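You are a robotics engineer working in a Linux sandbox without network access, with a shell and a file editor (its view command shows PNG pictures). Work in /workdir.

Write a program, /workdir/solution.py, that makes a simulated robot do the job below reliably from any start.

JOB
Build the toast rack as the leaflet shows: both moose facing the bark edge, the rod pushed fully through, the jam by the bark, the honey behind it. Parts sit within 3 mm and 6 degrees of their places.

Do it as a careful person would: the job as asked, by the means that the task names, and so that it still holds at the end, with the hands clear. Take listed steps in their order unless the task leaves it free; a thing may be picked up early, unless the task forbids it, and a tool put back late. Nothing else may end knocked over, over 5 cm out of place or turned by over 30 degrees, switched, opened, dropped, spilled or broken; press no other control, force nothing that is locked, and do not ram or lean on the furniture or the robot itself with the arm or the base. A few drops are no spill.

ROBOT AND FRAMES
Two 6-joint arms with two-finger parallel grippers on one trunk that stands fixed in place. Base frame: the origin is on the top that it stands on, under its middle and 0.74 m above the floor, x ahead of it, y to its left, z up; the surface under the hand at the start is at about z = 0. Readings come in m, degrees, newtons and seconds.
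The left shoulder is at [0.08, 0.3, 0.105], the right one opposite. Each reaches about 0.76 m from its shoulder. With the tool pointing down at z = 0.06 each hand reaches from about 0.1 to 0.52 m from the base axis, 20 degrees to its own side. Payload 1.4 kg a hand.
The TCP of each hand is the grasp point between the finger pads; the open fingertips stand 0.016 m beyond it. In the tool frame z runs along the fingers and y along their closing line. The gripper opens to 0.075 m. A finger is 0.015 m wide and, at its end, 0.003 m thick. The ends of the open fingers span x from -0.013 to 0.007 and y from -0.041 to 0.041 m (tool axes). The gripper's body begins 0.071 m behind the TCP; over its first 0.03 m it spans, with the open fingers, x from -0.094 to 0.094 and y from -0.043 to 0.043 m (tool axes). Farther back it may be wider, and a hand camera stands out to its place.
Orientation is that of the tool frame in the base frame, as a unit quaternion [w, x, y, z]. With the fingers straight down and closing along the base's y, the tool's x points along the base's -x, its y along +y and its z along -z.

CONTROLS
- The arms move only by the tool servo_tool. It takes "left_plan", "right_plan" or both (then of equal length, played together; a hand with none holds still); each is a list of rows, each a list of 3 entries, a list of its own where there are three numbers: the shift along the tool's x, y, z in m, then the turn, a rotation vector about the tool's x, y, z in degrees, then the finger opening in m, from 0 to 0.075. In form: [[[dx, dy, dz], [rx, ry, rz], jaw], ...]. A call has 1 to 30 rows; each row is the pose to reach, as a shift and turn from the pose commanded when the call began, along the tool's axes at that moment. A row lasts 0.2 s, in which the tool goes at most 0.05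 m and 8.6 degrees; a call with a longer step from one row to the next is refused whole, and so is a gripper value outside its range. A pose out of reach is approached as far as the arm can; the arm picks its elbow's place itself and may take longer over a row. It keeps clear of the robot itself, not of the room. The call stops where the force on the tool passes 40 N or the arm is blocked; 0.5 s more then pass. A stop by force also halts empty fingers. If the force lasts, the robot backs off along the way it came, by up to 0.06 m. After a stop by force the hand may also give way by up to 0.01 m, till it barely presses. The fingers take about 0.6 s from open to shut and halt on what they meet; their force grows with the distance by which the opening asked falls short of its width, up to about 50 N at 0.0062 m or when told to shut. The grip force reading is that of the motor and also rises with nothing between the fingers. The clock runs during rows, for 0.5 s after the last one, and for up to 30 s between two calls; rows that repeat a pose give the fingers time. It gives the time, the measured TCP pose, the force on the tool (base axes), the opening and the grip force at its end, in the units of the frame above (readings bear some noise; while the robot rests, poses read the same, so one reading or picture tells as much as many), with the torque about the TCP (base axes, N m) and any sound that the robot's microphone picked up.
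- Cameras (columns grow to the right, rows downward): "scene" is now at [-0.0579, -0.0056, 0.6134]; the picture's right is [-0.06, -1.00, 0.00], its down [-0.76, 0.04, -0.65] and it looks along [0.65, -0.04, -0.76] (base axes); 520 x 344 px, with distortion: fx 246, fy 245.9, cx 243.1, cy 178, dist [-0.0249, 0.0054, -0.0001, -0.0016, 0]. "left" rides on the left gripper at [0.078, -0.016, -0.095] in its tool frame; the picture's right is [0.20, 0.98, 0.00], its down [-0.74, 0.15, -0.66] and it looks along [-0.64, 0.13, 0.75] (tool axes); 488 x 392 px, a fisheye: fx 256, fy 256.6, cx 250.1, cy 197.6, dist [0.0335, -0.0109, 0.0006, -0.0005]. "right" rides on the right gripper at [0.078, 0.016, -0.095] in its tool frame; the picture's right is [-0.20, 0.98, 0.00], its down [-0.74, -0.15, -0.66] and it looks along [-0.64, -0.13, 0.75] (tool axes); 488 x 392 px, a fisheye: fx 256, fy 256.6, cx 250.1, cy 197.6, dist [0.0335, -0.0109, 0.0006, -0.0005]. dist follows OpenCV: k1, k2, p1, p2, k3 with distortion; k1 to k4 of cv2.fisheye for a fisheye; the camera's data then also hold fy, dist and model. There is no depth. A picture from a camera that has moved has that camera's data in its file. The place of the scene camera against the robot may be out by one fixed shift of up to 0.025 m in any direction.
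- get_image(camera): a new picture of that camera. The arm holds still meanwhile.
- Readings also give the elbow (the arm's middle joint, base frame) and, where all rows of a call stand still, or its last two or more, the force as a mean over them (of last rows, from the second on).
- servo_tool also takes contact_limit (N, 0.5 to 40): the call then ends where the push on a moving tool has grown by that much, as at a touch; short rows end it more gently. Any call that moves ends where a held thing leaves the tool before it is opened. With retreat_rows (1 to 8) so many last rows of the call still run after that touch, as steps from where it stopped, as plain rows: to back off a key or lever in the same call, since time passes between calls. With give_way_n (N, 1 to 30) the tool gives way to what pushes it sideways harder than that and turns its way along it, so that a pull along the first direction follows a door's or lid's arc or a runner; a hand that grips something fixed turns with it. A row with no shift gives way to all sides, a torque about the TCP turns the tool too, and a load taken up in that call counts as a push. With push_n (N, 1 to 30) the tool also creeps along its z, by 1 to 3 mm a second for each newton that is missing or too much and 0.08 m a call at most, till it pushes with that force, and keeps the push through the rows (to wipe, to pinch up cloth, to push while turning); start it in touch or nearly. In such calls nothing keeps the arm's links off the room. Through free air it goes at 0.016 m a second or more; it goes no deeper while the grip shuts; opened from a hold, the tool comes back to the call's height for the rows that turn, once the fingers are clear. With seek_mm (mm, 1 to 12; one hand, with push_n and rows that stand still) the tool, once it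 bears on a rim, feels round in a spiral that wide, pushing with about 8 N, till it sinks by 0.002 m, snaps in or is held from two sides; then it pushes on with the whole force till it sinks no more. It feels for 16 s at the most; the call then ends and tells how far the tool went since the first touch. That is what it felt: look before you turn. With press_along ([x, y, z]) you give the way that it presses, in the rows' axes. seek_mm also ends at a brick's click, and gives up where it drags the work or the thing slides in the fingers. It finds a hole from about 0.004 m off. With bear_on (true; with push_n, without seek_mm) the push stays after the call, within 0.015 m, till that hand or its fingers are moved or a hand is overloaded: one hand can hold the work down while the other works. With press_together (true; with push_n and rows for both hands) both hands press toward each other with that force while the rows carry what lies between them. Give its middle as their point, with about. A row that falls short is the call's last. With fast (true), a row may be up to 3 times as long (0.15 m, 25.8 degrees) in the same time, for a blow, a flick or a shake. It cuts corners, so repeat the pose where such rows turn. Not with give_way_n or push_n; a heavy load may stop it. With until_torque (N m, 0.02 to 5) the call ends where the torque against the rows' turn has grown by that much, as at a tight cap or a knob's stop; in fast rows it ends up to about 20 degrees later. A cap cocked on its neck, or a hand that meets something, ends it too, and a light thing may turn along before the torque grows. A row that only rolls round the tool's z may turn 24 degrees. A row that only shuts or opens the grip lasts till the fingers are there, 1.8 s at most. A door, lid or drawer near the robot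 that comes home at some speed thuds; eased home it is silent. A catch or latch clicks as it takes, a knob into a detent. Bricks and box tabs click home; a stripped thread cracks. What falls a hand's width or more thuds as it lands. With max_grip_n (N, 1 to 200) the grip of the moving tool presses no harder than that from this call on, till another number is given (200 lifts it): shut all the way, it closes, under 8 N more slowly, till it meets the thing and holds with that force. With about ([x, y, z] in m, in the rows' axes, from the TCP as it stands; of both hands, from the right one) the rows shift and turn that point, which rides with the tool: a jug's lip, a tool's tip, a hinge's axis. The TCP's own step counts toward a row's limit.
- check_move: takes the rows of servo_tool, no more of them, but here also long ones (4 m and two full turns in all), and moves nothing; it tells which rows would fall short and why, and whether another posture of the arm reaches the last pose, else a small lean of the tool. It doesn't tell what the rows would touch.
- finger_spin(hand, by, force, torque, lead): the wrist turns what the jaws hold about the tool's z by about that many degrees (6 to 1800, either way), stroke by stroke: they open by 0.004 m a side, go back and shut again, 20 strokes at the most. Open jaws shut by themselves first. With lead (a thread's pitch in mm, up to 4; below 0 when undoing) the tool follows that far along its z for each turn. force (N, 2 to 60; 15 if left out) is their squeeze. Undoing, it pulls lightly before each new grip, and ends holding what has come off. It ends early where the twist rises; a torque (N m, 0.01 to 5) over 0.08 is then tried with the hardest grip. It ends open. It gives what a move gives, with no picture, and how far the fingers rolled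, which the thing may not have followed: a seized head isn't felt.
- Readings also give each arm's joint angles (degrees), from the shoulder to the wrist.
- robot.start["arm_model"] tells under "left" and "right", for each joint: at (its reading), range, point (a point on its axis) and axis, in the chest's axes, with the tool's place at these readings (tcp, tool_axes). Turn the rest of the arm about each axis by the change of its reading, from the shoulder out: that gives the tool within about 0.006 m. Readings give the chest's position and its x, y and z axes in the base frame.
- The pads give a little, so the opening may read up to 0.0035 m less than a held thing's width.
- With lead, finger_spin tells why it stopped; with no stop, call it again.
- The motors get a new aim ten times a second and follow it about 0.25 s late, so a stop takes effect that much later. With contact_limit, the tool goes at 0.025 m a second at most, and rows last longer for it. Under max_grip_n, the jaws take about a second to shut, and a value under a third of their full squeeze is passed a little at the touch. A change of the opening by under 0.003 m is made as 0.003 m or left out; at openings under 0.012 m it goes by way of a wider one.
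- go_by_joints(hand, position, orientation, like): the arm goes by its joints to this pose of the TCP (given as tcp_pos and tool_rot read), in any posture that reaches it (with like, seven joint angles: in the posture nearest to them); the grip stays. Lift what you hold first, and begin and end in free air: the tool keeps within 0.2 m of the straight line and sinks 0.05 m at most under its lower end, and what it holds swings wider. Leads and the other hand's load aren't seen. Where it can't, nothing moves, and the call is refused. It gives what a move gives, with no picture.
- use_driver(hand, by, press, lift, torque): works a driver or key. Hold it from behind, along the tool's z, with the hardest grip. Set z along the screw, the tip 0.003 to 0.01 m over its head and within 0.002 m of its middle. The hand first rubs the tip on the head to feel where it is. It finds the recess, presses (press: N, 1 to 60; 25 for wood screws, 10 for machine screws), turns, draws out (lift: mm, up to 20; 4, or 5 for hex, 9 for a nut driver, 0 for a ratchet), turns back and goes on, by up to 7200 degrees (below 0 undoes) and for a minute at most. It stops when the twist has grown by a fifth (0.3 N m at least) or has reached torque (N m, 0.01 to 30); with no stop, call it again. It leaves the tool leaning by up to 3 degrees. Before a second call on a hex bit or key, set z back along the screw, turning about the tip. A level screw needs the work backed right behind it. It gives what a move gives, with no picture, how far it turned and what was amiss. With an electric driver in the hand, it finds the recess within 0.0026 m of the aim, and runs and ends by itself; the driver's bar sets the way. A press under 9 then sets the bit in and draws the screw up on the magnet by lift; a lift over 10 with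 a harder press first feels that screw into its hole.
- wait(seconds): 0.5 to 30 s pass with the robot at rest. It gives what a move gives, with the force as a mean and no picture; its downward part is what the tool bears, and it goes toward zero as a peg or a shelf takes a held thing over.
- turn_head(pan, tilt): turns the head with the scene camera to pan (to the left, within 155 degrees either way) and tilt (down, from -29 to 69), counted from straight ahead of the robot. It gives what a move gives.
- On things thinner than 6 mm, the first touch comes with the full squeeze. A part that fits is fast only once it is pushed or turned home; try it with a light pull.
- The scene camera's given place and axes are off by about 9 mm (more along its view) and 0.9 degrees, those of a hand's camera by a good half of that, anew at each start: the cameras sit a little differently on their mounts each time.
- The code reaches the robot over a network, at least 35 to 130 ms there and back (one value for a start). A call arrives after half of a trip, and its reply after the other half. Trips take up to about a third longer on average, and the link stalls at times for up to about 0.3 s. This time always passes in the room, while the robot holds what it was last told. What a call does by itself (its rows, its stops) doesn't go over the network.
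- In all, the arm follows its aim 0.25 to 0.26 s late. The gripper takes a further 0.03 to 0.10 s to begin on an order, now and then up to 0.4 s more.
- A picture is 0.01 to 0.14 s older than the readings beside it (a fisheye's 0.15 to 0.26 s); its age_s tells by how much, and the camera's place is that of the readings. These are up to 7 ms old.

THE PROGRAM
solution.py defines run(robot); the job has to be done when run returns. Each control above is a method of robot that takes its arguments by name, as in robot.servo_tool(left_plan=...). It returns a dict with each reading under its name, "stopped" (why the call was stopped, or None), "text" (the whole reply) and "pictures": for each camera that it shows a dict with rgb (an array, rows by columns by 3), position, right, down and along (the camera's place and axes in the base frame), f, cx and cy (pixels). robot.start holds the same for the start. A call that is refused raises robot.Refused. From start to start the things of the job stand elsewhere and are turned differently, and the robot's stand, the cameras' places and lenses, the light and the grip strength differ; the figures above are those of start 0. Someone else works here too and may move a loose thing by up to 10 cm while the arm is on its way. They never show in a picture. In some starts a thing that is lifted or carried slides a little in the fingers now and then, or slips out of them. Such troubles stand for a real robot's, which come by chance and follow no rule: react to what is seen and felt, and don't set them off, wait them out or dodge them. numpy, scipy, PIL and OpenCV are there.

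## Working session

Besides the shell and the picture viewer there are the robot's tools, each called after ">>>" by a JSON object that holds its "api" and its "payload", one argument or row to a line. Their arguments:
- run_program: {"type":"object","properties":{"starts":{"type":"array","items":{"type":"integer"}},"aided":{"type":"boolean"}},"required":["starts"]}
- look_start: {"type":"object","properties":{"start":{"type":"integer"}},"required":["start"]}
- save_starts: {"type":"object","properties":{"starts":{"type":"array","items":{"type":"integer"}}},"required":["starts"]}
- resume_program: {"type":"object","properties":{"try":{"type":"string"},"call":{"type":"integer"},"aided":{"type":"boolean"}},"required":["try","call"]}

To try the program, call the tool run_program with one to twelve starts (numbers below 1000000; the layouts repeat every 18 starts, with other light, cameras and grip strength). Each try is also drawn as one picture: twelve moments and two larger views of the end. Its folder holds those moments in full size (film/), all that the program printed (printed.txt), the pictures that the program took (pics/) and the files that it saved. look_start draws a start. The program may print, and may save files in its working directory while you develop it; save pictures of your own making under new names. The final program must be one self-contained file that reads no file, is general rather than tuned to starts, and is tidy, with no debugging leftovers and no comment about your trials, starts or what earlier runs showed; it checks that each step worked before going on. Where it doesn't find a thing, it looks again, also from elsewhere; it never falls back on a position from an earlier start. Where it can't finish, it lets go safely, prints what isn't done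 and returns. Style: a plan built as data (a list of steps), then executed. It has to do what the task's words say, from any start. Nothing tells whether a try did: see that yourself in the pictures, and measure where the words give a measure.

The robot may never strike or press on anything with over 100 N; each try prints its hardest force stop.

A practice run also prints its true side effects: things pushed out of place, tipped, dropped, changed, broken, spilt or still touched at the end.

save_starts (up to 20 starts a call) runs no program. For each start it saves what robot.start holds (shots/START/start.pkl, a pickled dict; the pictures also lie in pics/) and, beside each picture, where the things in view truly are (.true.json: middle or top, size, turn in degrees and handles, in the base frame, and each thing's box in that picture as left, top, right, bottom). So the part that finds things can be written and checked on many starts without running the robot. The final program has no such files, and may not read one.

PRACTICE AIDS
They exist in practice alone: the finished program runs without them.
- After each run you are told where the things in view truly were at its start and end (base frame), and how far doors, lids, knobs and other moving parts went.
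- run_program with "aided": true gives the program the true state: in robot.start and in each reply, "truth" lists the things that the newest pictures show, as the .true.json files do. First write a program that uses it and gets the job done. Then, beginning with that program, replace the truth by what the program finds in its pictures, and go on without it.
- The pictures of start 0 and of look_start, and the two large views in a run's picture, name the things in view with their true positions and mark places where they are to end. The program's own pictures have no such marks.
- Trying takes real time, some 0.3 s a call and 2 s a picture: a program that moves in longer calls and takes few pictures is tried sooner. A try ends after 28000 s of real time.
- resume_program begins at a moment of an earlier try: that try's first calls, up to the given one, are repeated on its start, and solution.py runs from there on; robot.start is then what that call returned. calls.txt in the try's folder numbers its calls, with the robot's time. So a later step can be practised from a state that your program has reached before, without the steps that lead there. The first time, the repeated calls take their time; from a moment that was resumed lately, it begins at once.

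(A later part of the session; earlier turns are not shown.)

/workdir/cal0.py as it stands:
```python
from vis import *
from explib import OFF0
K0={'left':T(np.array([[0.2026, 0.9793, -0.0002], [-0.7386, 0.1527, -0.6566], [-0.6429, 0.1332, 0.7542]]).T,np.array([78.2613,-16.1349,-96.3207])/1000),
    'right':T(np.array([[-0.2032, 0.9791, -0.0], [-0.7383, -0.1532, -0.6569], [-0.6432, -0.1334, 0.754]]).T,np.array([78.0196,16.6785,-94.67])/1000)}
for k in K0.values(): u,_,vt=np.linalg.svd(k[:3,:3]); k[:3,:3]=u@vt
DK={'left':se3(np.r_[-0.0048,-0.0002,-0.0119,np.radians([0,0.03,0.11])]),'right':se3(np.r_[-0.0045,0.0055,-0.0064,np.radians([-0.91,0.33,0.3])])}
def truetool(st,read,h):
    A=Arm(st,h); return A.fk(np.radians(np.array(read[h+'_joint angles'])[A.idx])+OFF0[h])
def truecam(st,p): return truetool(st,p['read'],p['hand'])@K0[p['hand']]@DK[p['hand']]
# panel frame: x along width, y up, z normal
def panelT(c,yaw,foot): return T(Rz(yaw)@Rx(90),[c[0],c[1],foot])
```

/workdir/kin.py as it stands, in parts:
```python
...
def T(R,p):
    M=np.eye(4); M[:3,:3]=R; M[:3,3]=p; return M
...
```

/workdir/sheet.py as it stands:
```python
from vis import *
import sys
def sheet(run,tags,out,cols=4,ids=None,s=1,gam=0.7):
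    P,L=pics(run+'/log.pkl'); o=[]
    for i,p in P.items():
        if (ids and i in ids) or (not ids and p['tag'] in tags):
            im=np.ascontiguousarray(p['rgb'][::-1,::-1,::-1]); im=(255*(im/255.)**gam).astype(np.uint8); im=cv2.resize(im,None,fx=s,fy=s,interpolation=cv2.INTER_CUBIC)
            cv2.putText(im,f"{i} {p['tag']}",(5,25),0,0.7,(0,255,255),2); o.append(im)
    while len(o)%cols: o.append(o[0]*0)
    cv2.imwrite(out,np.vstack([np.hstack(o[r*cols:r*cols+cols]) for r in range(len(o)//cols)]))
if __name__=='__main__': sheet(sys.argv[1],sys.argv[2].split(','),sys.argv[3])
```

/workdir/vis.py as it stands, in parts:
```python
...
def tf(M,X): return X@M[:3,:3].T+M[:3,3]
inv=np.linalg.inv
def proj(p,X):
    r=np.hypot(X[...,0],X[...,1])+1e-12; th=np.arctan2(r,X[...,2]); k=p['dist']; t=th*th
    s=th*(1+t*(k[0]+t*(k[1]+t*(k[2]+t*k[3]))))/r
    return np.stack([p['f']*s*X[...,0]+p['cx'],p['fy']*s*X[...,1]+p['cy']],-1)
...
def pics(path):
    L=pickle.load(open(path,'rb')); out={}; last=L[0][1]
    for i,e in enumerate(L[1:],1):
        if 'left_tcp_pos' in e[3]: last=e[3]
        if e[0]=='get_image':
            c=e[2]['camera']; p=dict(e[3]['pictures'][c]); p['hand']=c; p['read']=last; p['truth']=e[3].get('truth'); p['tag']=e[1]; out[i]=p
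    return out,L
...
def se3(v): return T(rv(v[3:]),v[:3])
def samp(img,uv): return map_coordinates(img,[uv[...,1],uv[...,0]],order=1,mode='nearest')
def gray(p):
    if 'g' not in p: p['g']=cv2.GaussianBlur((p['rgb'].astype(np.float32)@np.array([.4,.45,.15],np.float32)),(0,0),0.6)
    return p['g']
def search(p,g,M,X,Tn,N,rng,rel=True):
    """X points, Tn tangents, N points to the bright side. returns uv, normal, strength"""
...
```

View /workdir/start0/pics/000_scene.png

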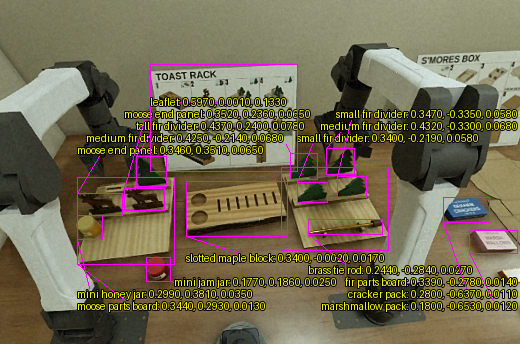

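```bash
cd /workdir; python sheet.py runs/005_start0 front,rod v/a.png; python sheet.py runs/005_start0 pre,at,held,other v/b.png; python - <<'E'
import pickle,json
s=pickle.load(open('shots/0/start.pkl','rb'))
print([k for k in s]); print(s['text'][:1500]); print(s['arm_model']['left'])
print(open('shots/0/pics/000_scene.true.json').read()[:3500])
E
```

```text
['stopped', 'text', 'time', 'left_tcp_pos', 'left_tool_rot', 'left_ft_force', 'left_torque', 'left_finger_gap', 'left_finger_force', 'left_joint angles', 'left_elbow', 'right_tcp_pos', 'right_tool_rot', 'right_ft_force', 'right_torque', 'right_finger_gap', 'right_finger_force', 'right_joint angles', 'right_elbow', 'chest position', 'chest axes', 'head pan, tilt', 'pictures', 'arm_model']
time: 0.0
left_tcp_pos: [0.3988, 0.2981, 0.1261]
left_tool_rot: [0.001, -0.002, 1.0, -0.001]
left_ft_force: [-0.9, -0.3, -0.4]
left_torque: [-0.01, 0.01, -0.04]
left_finger_gap: 0.0751
left_finger_force: 0.0
left_joint angles: [0.2, 24.8, 0.0, 73.9, 81.1, 89.9, 0.4]
left_elbow: [0.1909, 0.2992, 0.345]
right_tcp_pos: [0.3975, -0.2982, 0.1311]
right_tool_rot: [-0.001, 0.002, 1.0, 0.001]
right_ft_force: [-1.0, 0.5, -0.2]
right_torque: [0.01, 0.02, -0.02]
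right_finger_gap: 0.0751
right_finger_force: 0.0
right_joint angles: [0.2, 24.9, 0.0, 72.8, 82.4, 89.9, 0.4]
right_elbow: [0.1911, -0.3, 0.3449]
chest position: [0.0002, -0.0002, 0.1049]
chest axes: [[1.0, 0.0, 0.0], [0.0, 1.0, 0.0], [0.0, 0.0, 1.0]]
head pan, tilt: [-3.2, 49.3]
{'at': [0.21, 24.85, 0.0, 73.95, 81.09, 89.93, 0.41], 'range': [[-148.0, 173.0], [-88.0, 118.0], [0.0, 0.0], [2.0, 175.0], [-88.0, 88.0], [2.0, 178.0], [-118.0, 118.0]], 'point': [[0.06, 0.3, -0.0409], [0.08, 0.2999, 0.0], [0.08, 0.2999, 0.0], [0.1909, 0.2995, 0.2396], [0.4422, 0.2986, 0.2614], [0.4819, 0.2985, 0.1875], [0.4424, 0.2986, 0.1521]], 'axis': [[0.0, 0.0, -1.0], [0.0037, 1.0, 0.0], [0.0, 0.0, 0.0], [0.0037, 1.0, 0.0], [0.0037, 1.0, 0.0], [1.0, -0.0037, 0.002], [-0.002, 0.0013, 1.0]], 'slides': [False, False, False, False, False, False, False], 'tcp': [0.3987, 0.2982, 0.021], 'tool_axes': [[-1.0, -0.0035, -0.0019], [-0.0035, 1.0, -0.0013], [0.002, -0.0013, -1.0]]}
{"time_s": 0.0, "things": [{"name": "slotted maple block", "centre": [0.34, -0.002, 0.017], "size": [0.265, 0.122, 0.034], "yaw": -85.0, "tilt": 0, "foot_top_z": [0.0, 0.034], "box": [186, 181, 287, 236]}, {"name": "moose end panel", "centre": [0.346, 0.351, 0.065], "size": [0.08, 0.006, 0.104], "yaw": -87.0, "tilt": 0, "foot_top_z": [0.013, 0.116], "box": [77, 193, 122, 215]}, {"name": "small fir divider", "centre": [0.34, -0.219, 0.058], "size": [0.08, 0.006, 0.092], "yaw": -86.0, "tilt": 0, "foot_top_z": [0.013, 0.104], "box": [297, 182, 327, 202]}, {"name": "medium fir divider", "centre": [0.425, -0.214, 0.068], "size": [0.08, 0.006, 0.112], "yaw": -86.0, "tilt": 0, "foot_top_z": [0.013, 0.124], "box": [290, 153, 317, 179]}, {"name": "tall fir divider", "centre": [0.437, 0.24, 0.078], "size": [0.08, 0.006, 0.132], "yaw": -87.0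, "tilt": 0, "foot_top_z": [0.013, 0.144], "box": [136, 156, 166, 186]}, {"name": "medium fir divider", "centre": [0.432, -0.33, 0.068], "size": [0.08, 0.006, 0.112], "yaw": -86.0, "tilt": 0, "foot_top_z": [0.013, 0.124], "box": [326, 148, 354, 174]}, {"name": "small fir divider", "centre": [0.347, -0.335, 0.058], "size": [0.08, 0.006, 0.092], "yaw": -86.0, "tilt": 0, "foot_top_z": [0.013, 0.104], "box": [337, 176, 366, 197]}, {"name": "moose end panel", "centre": [0.352, 0.236, 0.065], "size": [0.08, 0.006, 0.104], "yaw": -87.0, "tilt": 0, "foot_top_z": [0.013, 0.116], "box": [124, 188, 164, 210]}, {"name": "brass tie rod", "centre": [0.244, -0.284, 0.027], "size": [0.194, 0.019, 0.019], "yaw": -86.0, "tilt": 11, "foot_top_z": [0.016, 0.038], "box": [308, 219, 382, 234]}, {"name": "mini jam jar", "centre": [0.177, 0.186, 0.025], "size": [0.043, 0.043, 0.049], "yaw": -101.0, "tilt": 0, "foot_top_z": [0.0, 0.049], "box": [146, 257, 170, 281]}, {"name": "mini honey jar", "centre": [0.299, 0.381, 0.035], "size": [0.043, 0.043, 0.049], "yaw": -130.0, "tilt": 0, "foot_top_z": [0.01, 0.059], "box": [77, 215, 102, 239]}, {"name": "moose parts board", "centre": [0.344, 0.293, 0.013], "size": [0.23, 0.25, 0.026], "yaw": -87.0, "tilt": 0, "foot_top_z": [0.0, 0.026], "box": [77, 177, 174, 264]}, {"name": "fir parts board", "centre": [0.339, -0.278, 0.014], "size": [0.23, 0.25, 0.028], "yaw": -86.0, "tilt": 0, "foot_top_z": [0.0, 0.028], "box": [281, 167, 388, 250]}, {"name": "leaflet", "centre": [0.597, 0.001, 0.133], "size": [0.42, 0.193, 0.265], "yaw": -91.0, "tilt": 0, "foot_top_z": [0.0, 0.265], "box": [150, 64, 297, 171]}, {"name": "cracker pack", "centre": [0.28, -0.637, 0.011], "size": [0.105, 0.055, 0.022], "yaw": -88.0, "tilt": 0, "foot_top_z": [0.0, 0.022], "box": [443, 197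, 489, 222]}, {"name": "marshmallow pack", "centre": [0.18, -0.653, 0.012], "size": [0.075, 0.052, 0.024], "yaw": -94.0, "tilt": 0, "foot_top_z": [0.0, 0.024], "box": [469, 230, 517, 253]}]}
```

View /workdir/v/a.png

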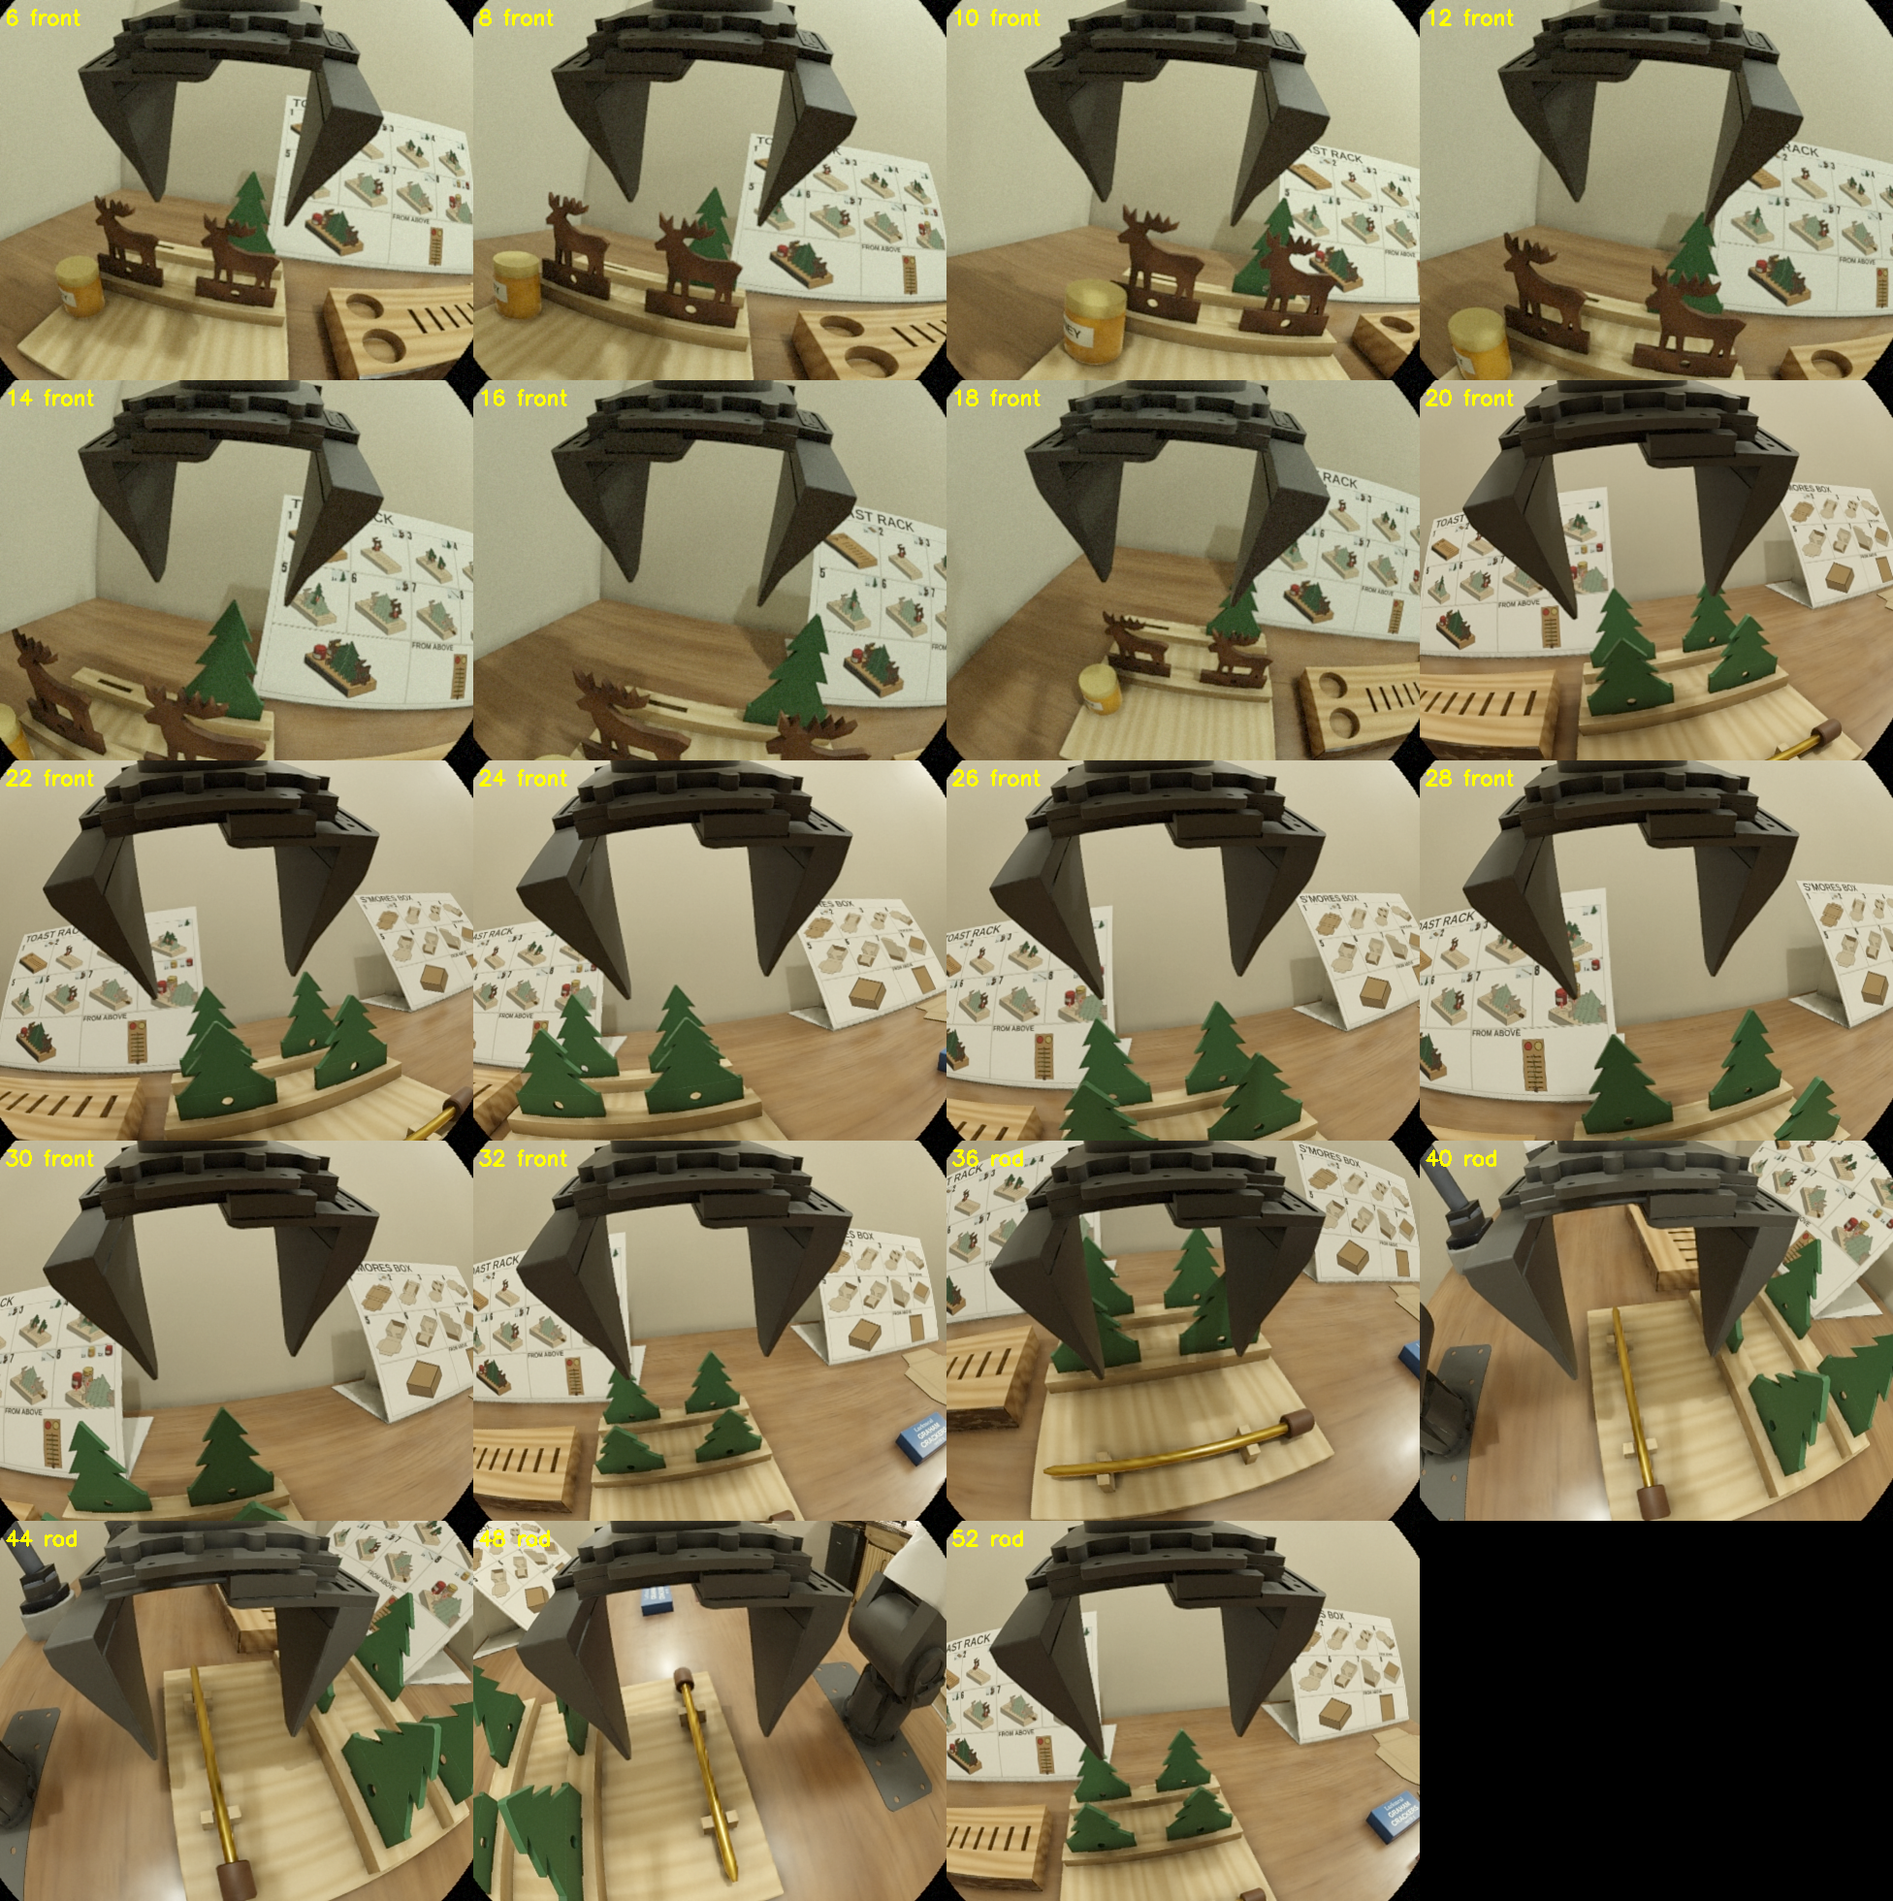

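View /workdir/v/b.png

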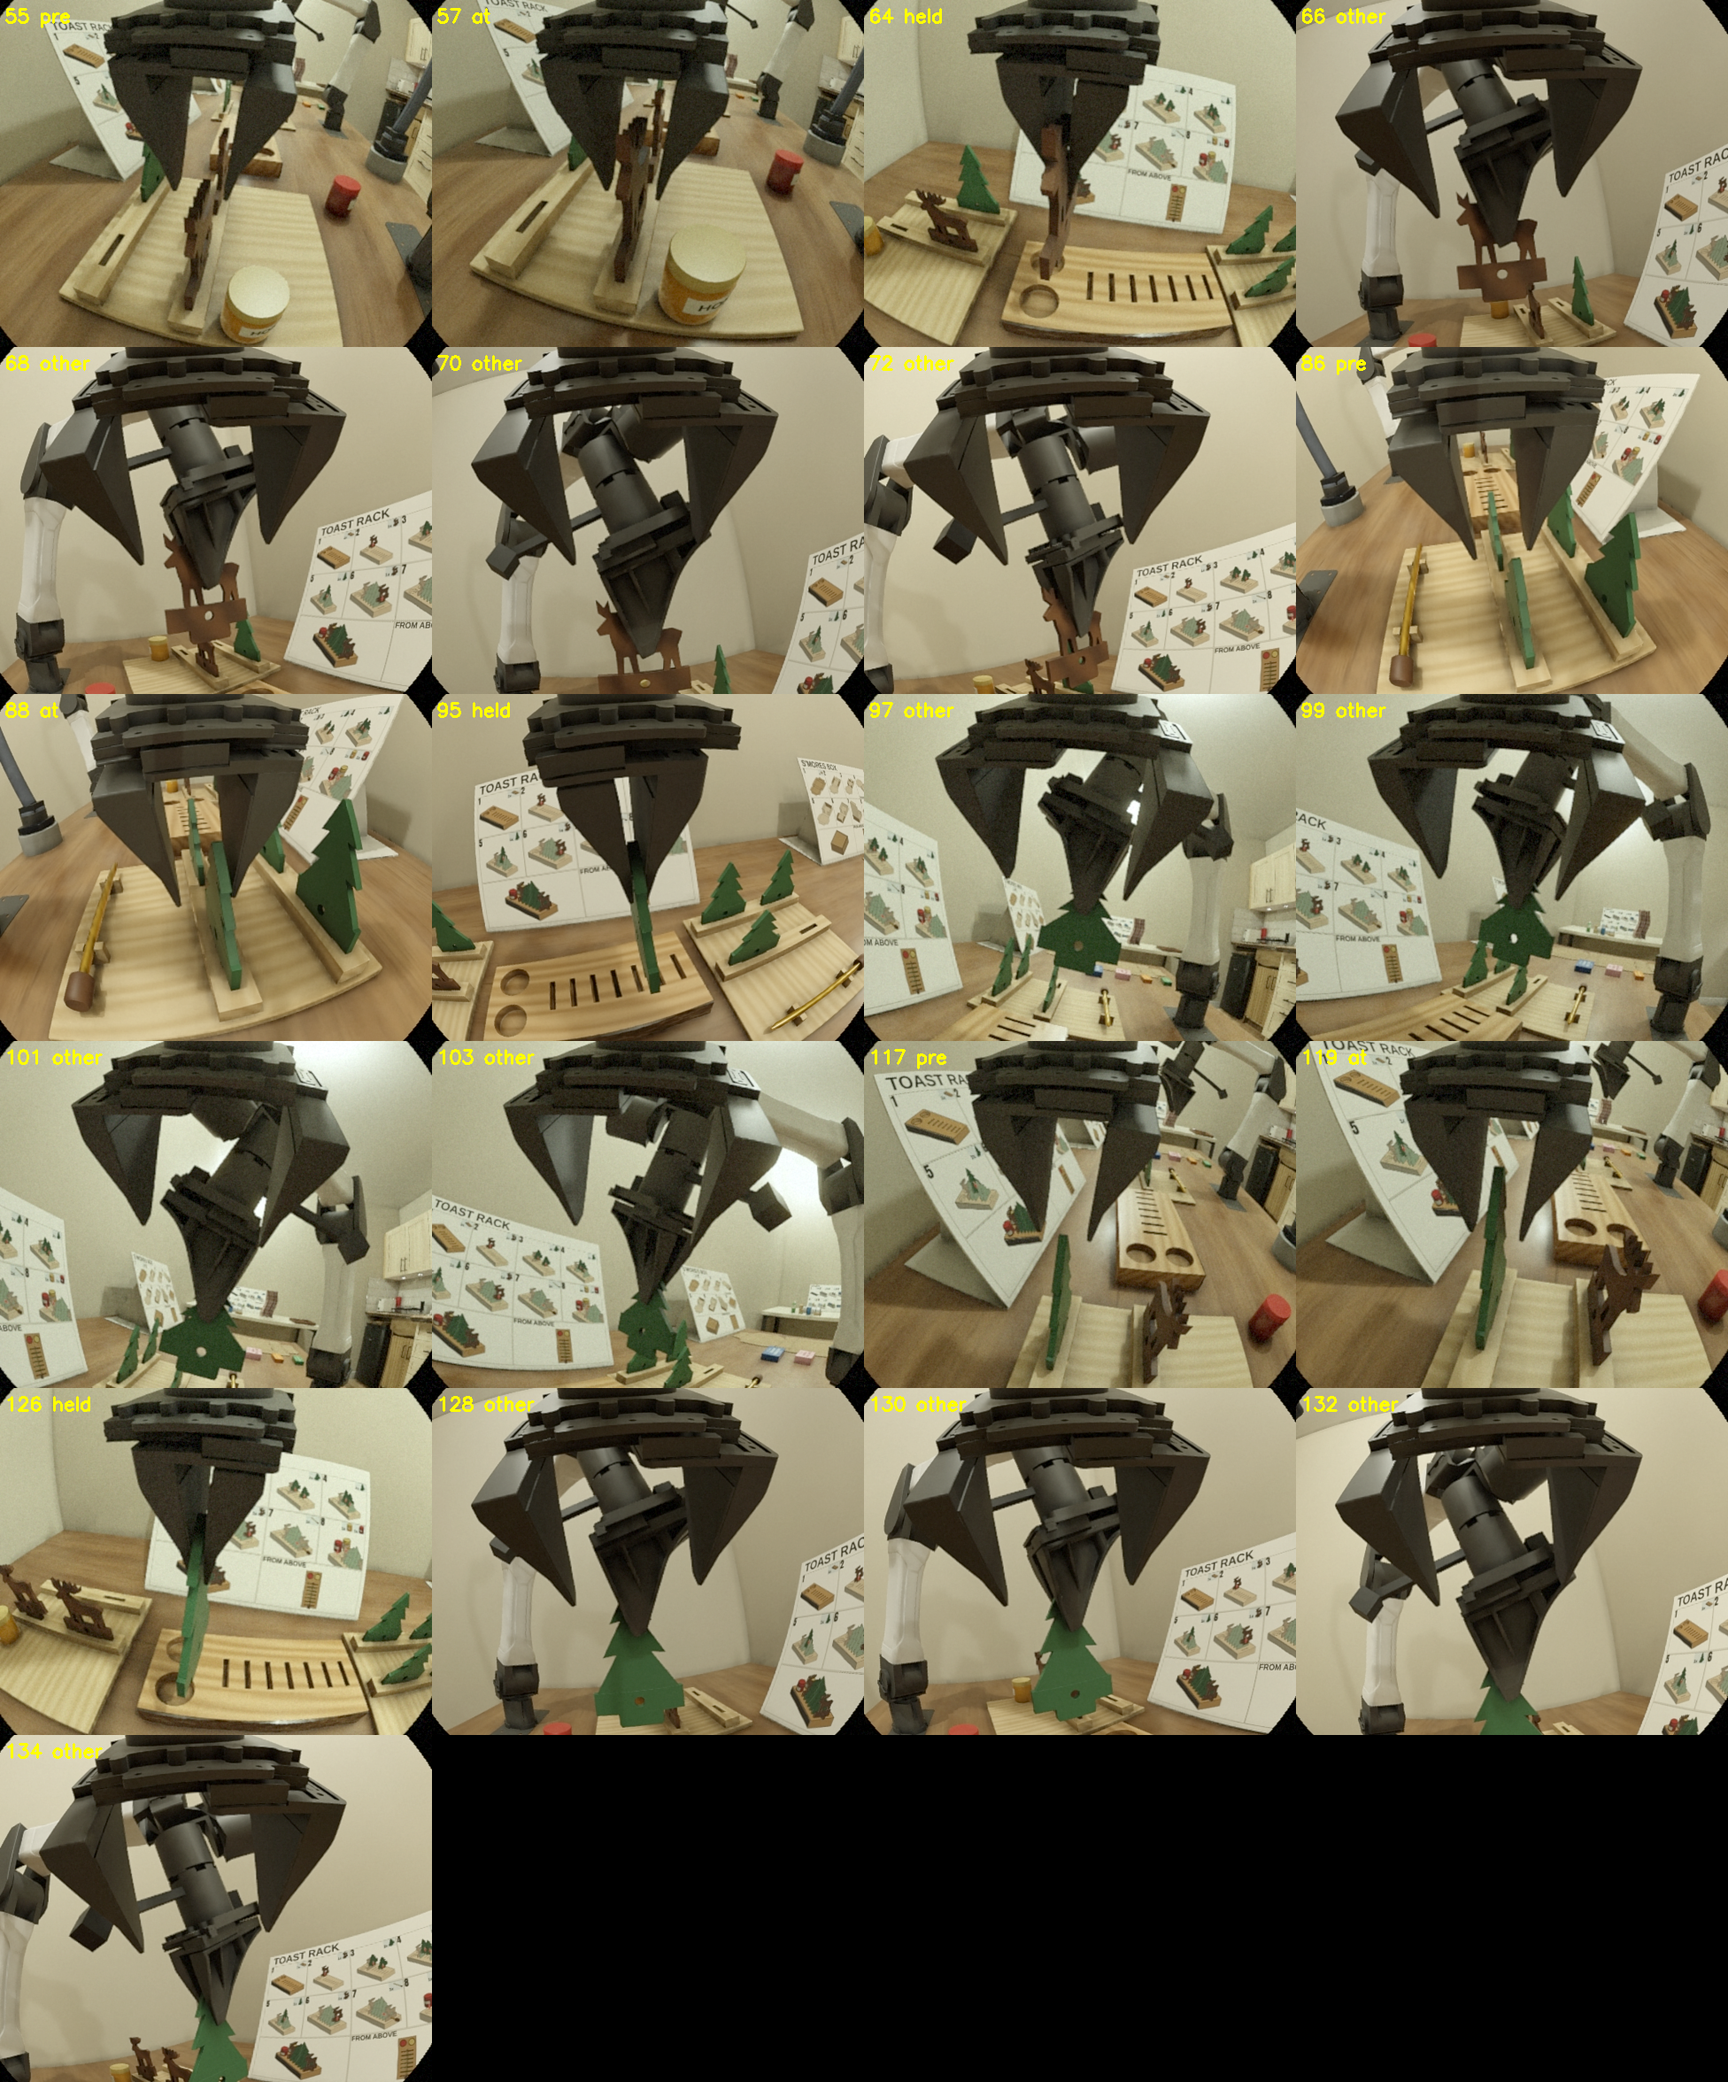

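```bash
cd /workdir; cat > t1.py <<'E'
from vis import *
from cal0 import K0
P,L=pics('runs/004_start4/log.pkl')
o=[]
for i,p in P.items():
    if p['tag']=='jaw': print(i,p['hand'],p['read'][p['hand']+'_finger_gap'])
ids=[i for i,p in P.items() if p['tag']=='jaw' and p['hand']=='right']
for i in [ids[0],ids[2],ids[4]]:
    p=P[i]; im=np.ascontiguousarray(p['rgb'][::-1,::-1,::-1])[0:260,20:420]; im=(255*(im/255.)**0.55).astype(np.uint8)
    o.append(cv2.resize(im,None,fx=2.3,fy=2.3,interpolation=cv2.INTER_CUBIC))
z=np.zeros_like(o[0])
p=P[ids[0]]; im=np.ascontiguousarray(p['rgb'][::-1,::-1,::-1]); 
a=cv2.resize(im[180:255,120:177],(460,598),interpolation=cv2.INTER_CUBIC); b=cv2.resize(im[155:230,295:352],(460,598),interpolation=cv2.INTER_CUBIC)
cv2.imwrite('v/a.png',np.vstack([np.hstack(o[:2]),np.hstack([o[2],np.hstack([a,b])])]))
o=[]
for s in range(18):
    st=pickle.load(open(f'shots/{s}/start.pkl','rb'))
    for h in ('left','right'):
        o.append(cv2.resize(np.ascontiguousarray(st['pictures'][h]['rgb'][::-1,::-1,::-1]),None,fx=.5,fy=.5,interpolation=cv2.INTER_AREA))
cv2.imwrite('v/b.png',np.vstack([np.hstack(o[r*6:r*6+6]) for r in range(6)]))
E
python t1.py
```

```text
6 left 0.075
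8 left 0.0499
10 left 0.0251
12 left 0.0059
14 left 0.0
130 right 0.075
132 right 0.0499
134 right 0.0251
136 right 0.0059
138 right 0.0
```

View /workdir/v/a.png

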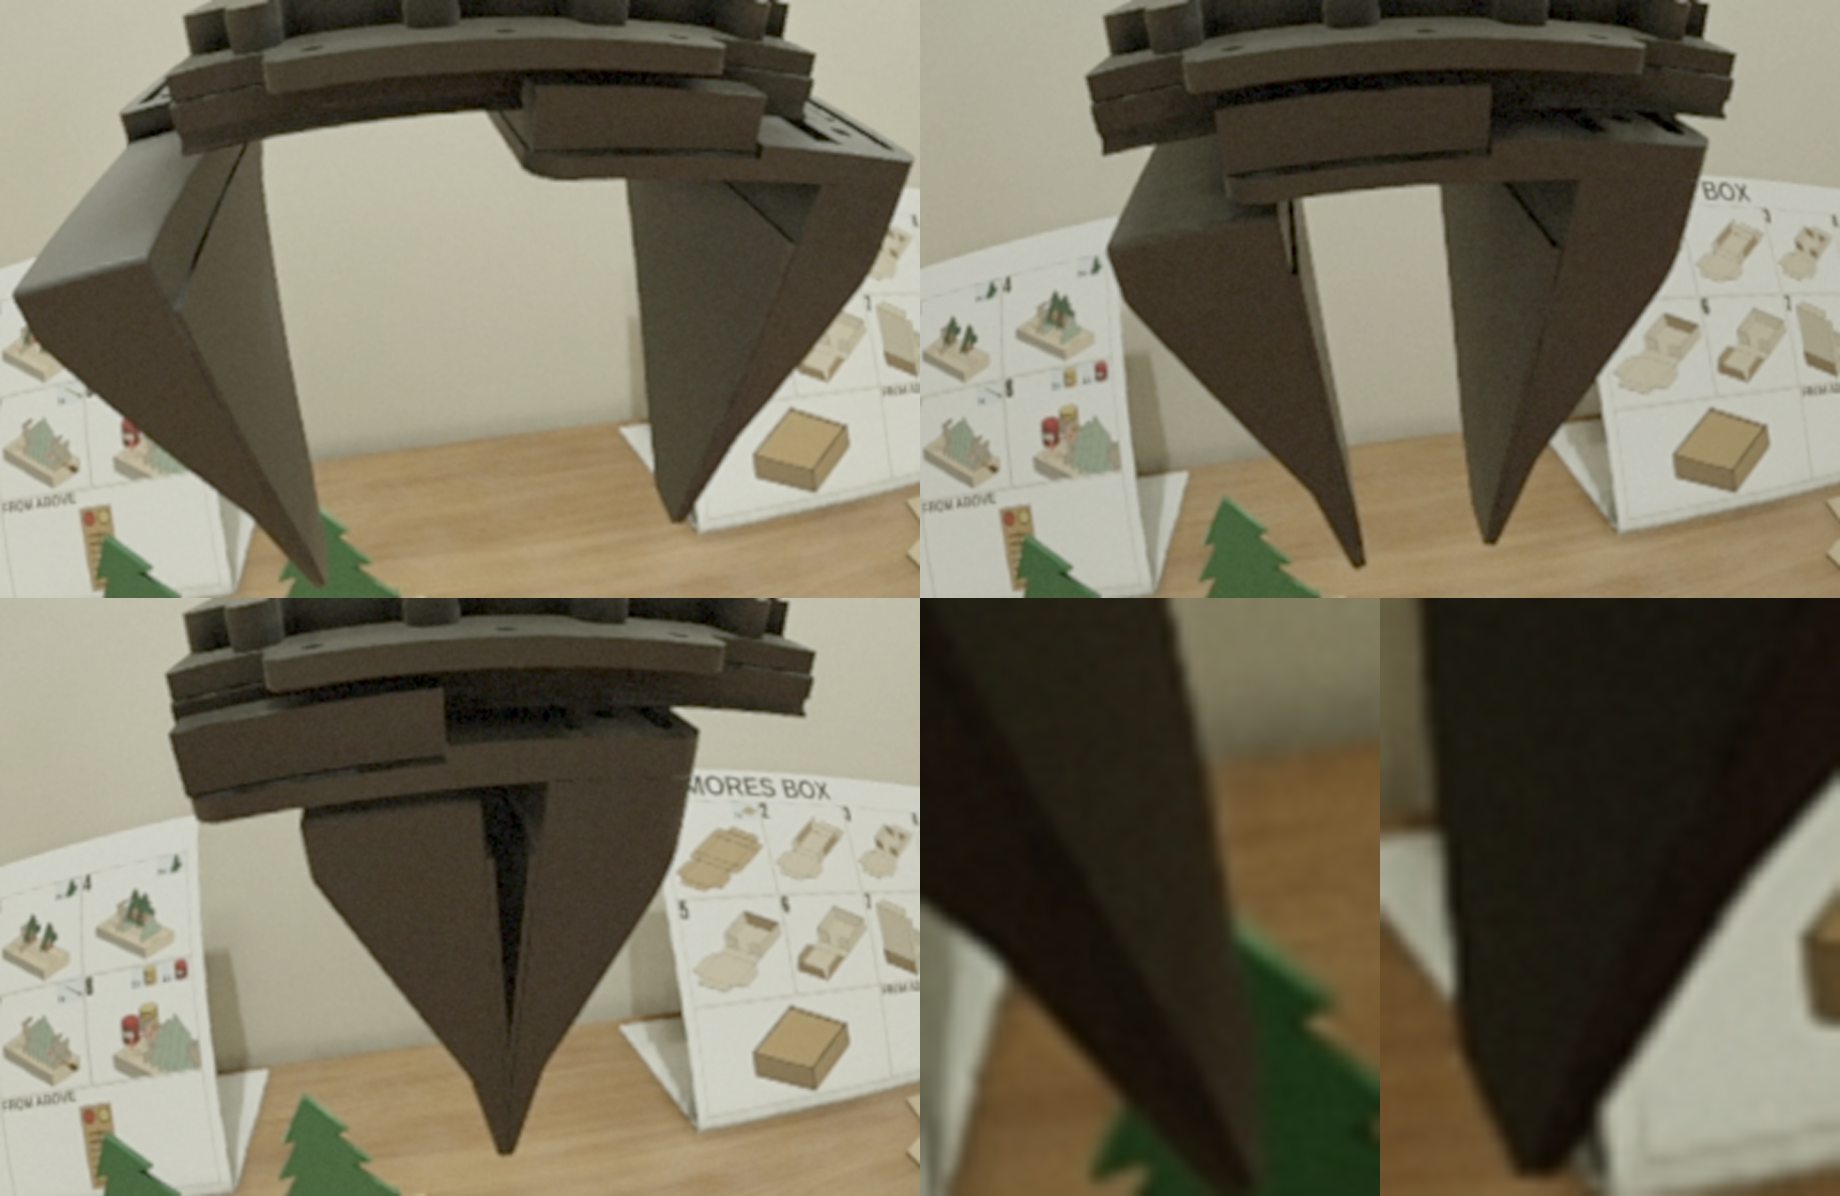

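View /workdir/v/b.png

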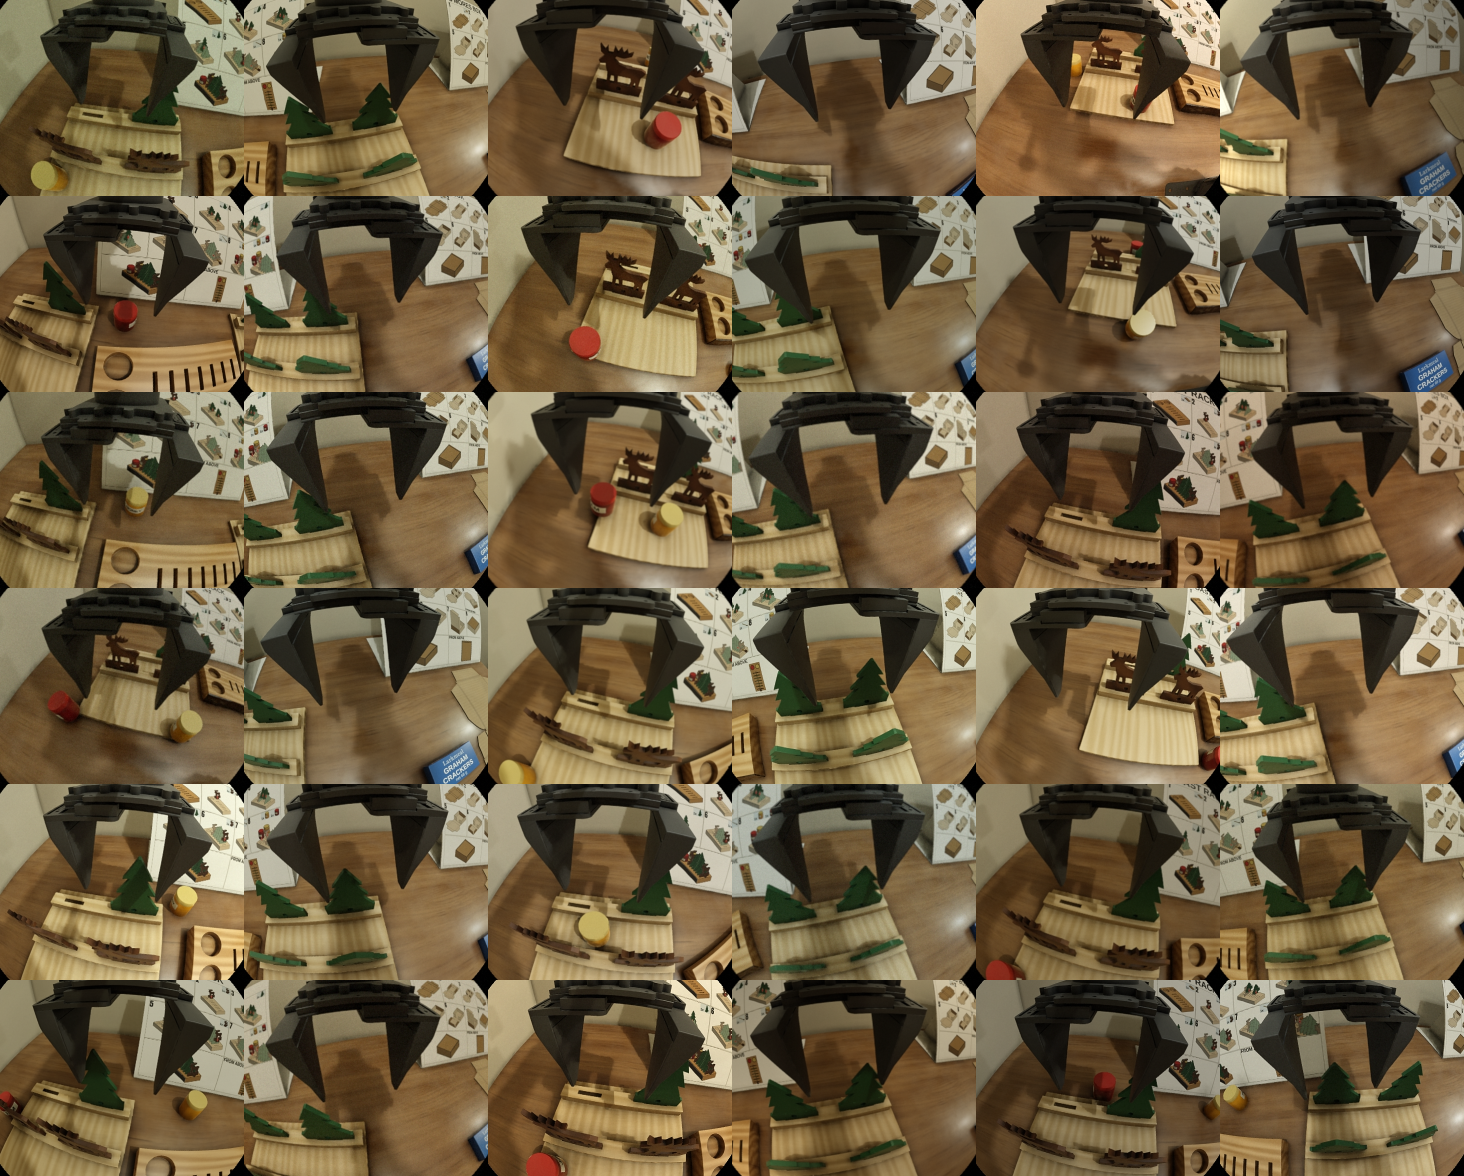

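```bash
cd /workdir; cat > fing.py <<'E'
from vis import *
from cal0 import K0
from scipy.sparse import lil_matrix
views=[]
for s in range(18):
    st=pickle.load(open(f'shots/{s}/start.pkl','rb'))
    for h in ('left','right'):
        p=dict(st['pictures'][h]); views.append(((s,h),p,st[h+'_finger_gap']))
for s in (0,4):
    P,L=pics(f'runs/004_start{s}/log.pkl')
    for i,p in P.items():
        if p['tag']=='jaw': views.append(((s,p['hand']),p,p['read'][p['hand']+'_finger_gap']))
# elbow, knee, tip outer, tip inner, far knee, far bottom
V0=np.array([[6.6,25.3,-55],[6.8,7.1,-16],[6.7,2.5,10.3],[6.7,0.1,10.3],[-3.7,0,10.1],[-51,2,-43]])/1000+[0,0,0.002]
def model(V,h,gap):
    X=[];Tn=[];N=[];K=[]
    for side in (1,-1):
        sg=side*(1 if h=='right' else -1)
        W=(V+[0,gap/2,0])*[1,sg,1]; c=W[[0,1,3,5]].mean(0)
        for k,n in enumerate([12,9,1,3,14]):
            if k>=3 and (gap<0.02 or (side==1 and gap<0.045)): continue
            if k<=2 and side==1 and gap<0.02: continue
            for u in np.linspace(.12,.88,n) if n>1 else [.5]:
                x=W[k]+u*(W[k+1]-W[k]); t=W[k+1]-W[k]; X.append(x);Tn.append(t/np.linalg.norm(t)); K.append(k+5*(side<0))
                N.append([[0,sg,0],[0,sg,0],[0,0,1],[0,-sg,0],[0,-sg,0]][k])
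    return np.array(X),np.array(Tn),np.array(N,float),np.array(K)
keys=sorted({v[0] for v in views}); D={k:np.zeros(6) for k in keys}; V=V0.copy()
SIG=np.r_[.005,.005,.007,np.radians([.6]*3)]
def cam(k,d): return inv(K0[k[1]]@se3(d))
rng=np.random.default_rng(0)
for k in keys:
    p,gap=[(v[1],v[2]) for v in views if v[0]==k][0]; X,Tn,N,K=model(V,k[1],gap); g=np.log(gray(p)+10); mu=np.zeros(6); C=np.diag(SIG**2)
    for off in (6,4,3,2,1.5):
        S=rng.multivariate_normal(mu,C,1500); M=cam(k,mu); uv=proj(p,tf(M,X)); t=proj(p,tf(M,X+Tn*1e-4))-uv; t/=np.linalg.norm(t,axis=1)[:,None]; n=t[:,::-1]*[-1,1]; n*=np.sign(((proj(p,tf(M,X+N*1e-4))-uv)*n).sum(1))[:,None]
        U=np.array([proj(p,tf(cam(k,d),X)) for d in S]); sc=np.clip(samp(g,U+n*off)-samp(g,U-n*off),-.5,.5).mean(1)
        e=S[np.argsort(-sc)[:60]]; mu=e.mean(0); C=np.cov(e.T)*1.5
    D[k]=mu
for it,R in enumerate([4,3,2,2,2]):
    obs=[]
    for k,p,gap in views:
        X,Tn,N,K=model(V,k[1],gap); uv,n,st=search(p,gray(p),cam(k,D[k]),X,Tn,N,R); obs.append((uv,n,st>0.2))
    def f(v):
        W=V+v[:18].reshape(6,3); o=[]; cache={}
        for (k,p,gap),(uv,n,m) in zip(views,obs):
            i=keys.index(k); 
            if (k[1],gap) not in cache: cache[k[1],gap]=model(W,k[1],gap)[0]
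            r=((proj(p,tf(cam(k,D[k]+v[18+6*i:24+6*i]),cache[k[1],gap][m]))-uv[m])*n[m]).sum(1)/.3
            o.append(np.sign(r)*np.sqrt(np.log1p(r*r)))
        o+=[(D[k]+v[18+6*i:24+6*i])/SIG for i,k in enumerate(keys)]; dV=W-V0; o.append(((dV-dV.mean(0))/.003).ravel()); o.append([W[3,1]/.0002])
        return np.concatenate(o)
    n0=len(f(np.zeros(18+6*len(keys)))); Sp=lil_matrix((n0,18+6*len(keys))); Sp[:,:18]=1; a=0
    for (k,p,gap),(uv,n,m) in zip(views,obs): i=keys.index(k); Sp[a:a+m.sum(),18+6*i:24+6*i]=1; a+=m.sum()
    for i in range(len(keys)): Sp[a:a+6,18+6*i:24+6*i]=1; a+=6
    from scipy.optimize._numdiff import approx_derivative
    v=np.zeros(Sp.shape[1])
    for _ in range(4):
        J=approx_derivative(f,v,sparsity=Sp,abs_step=1e-6,method='2-point').toarray(); v-=np.linalg.solve(J.T@J,J.T@f(v))
    V=V+v[:18].reshape(6,3)
    for i,k in enumerate(keys): D[k]=D[k]+v[18+6*i:24+6*i]
    print(it,np.median(np.abs(f(v)))*.3)
print(np.round(V*1000,2))
A=np.array([D[k] for k in keys])*[1000,1000,1000,57.3,57.3,57.3]; print('mean',A.mean(0),'sd',A.std(0),'max',np.abs(A).max(0))
for k in [(0,'left'),(0,'right'),(4,'left'),(4,'right')]: print(k,A[keys.index(k)].round(2))
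for (k,p,gap),(uv,n,m) in list(zip(views,obs))[34:]:
    X,Tn,N,K=model(V,k[1],gap); r=((proj(p,tf(cam(k,D[k]),X))-uv)*n).sum(1); print(k,gap,m.sum(),np.round([np.median(r[m&(K==j)]) if (m&(K==j)).any() else 9 for j in range(10)],2))
pickle.dump((V,D),open('fing.pkl','wb'))
E
time python fing.py
```

```text
0 0.36674315929143864
1 0.12413296349310603
2 0.11449900016788024
3 0.10816823141173011
4 0.10488365251050073
[[  5.89  24.46 -53.72]
 [  5.86   7.42 -12.76]
 [  5.77   2.63  14.57]
 [  4.71   0.29  15.3 ]
 [ -8.94  -0.36  10.75]
 [-54.65   2.65 -39.71]]
mean [-1.1527  1.1059  0.004   0.0385  0.1877  0.024 ] sd [3.2293 2.9678 5.5177 0.2668 0.3129 0.3319] max [ 6.8284  6.9013 11.1667  0.5393  0.8247  0.8781]
(0, 'left') [ -5.98  -0.91 -10.16   0.13   0.2   -0.63]
(0, 'right') [-4.46  5.02 -2.65 -0.51  0.37 -0.21]
(4, 'left') [-0.03  2.87  6.27  0.19 -0.13 -0.06]
(4, 'right') [-0.26  6.73  9.68 -0.34  0.   -0.02]
(17, 'left') 0.075 23 [ 9.    9.    9.   -3.58 -0.06 -0.44  2.7   9.    9.    9.  ]
(17, 'right') 0.075 74 [ 0.03 -0.07  9.    0.2  -0.06  0.02  0.02 -1.29  0.07 -0.01]
(0, 'left') 0.0751 73 [ 0.07  0.24  9.    0.89 -0.01  0.05 -0.03  0.26  0.07  0.03]
(0, 'left') 0.05 76 [-0.06 -0.29 -0.05  0.65 -0.01  0.01 -0.09  0.21  0.06  0.01]
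(0, 'left') 0.0252 61 [ 0.03  0.05  0.12  9.    9.    0.07  0.    0.12  0.01 -0.23]
(0, 'left') 0.0059 22 [ 9.    9.    9.    9.    9.   -0.11 -0.13  0.27  9.    9.  ]
(0, 'left') 0.0 17 [9.   9.   9.   9.   9.   1.84 1.68 0.25 9.   9.  ]
(0, 'right') 0.0751 77 [-0.    0.03  0.2  -0.08 -0.04  0.04 -0.01 -0.38 -0.09  0.  ]
(0, 'right') 0.05 78 [-0.04 -0.1  -0.12  0.23 -0.06 -0.03 -0.07  0.16  0.02  0.02]
(0, 'right') 0.0252 61 [ 0.07 -0.04 -0.05  9.    9.    0.18  0.03 -0.4   0.18 -0.22]
(0, 'right') 0.0059 22 [ 9.    9.    9.    9.    9.   -0.08 -0.16  0.36  9.    9.  ]
(0, 'right') 0.0 1 [9.   9.   9.   9.   9.   1.79 9.   9.   9.   9.  ]
(4, 'left') 0.075 76 [ 0.11  0.08  0.22 -0.23  0.1   0.03 -0.03  0.15  0.01 -0.03]
(4, 'left') 0.0499 77 [-0.03 -0.06 -0.26  0.23  0.16 -0.07 -0.08  0.15  0.22  0.04]
(4, 'left') 0.0251 60 [ 0.02 -0.   -0.2   9.    9.    0.15  0.07 -0.03 -0.22 -0.21]
(4, 'left') 0.0059 17 [ 9.    9.    9.    9.    9.   -0.05 -0.13  9.    9.    9.  ]
(4, 'left') 0.0 2 [ 9.    9.    9.    9.    9.    9.   -1.44  9.    9.    9.  ]
(4, 'right') 0.075 75 [ 0.02  0.03  0.43  9.    0.    0.03  0.14 -0.05 -0.04 -0.05]
(4, 'right') 0.0499 78 [-0.1   0.23 -0.14  0.37  0.01 -0.05 -0.04 -0.13  0.18  0.19]
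(4, 'right') 0.0251 61 [ 0.08 -0.12 -0.16  9.    9.    0.18  0.11  0.16 -0.19 -0.01]
(4, 'right') 0.0059 22 [ 9.    9.    9.    9.    9.   -0.07 -0.09 -0.07  9.    9.  ]
(4, 'right') 0.0 1 [9.   9.   9.   9.   9.   9.   9.   0.13 9.   9.  ]
real	0m15.801s
user	0m18.077s
sys	0m0.212s
```

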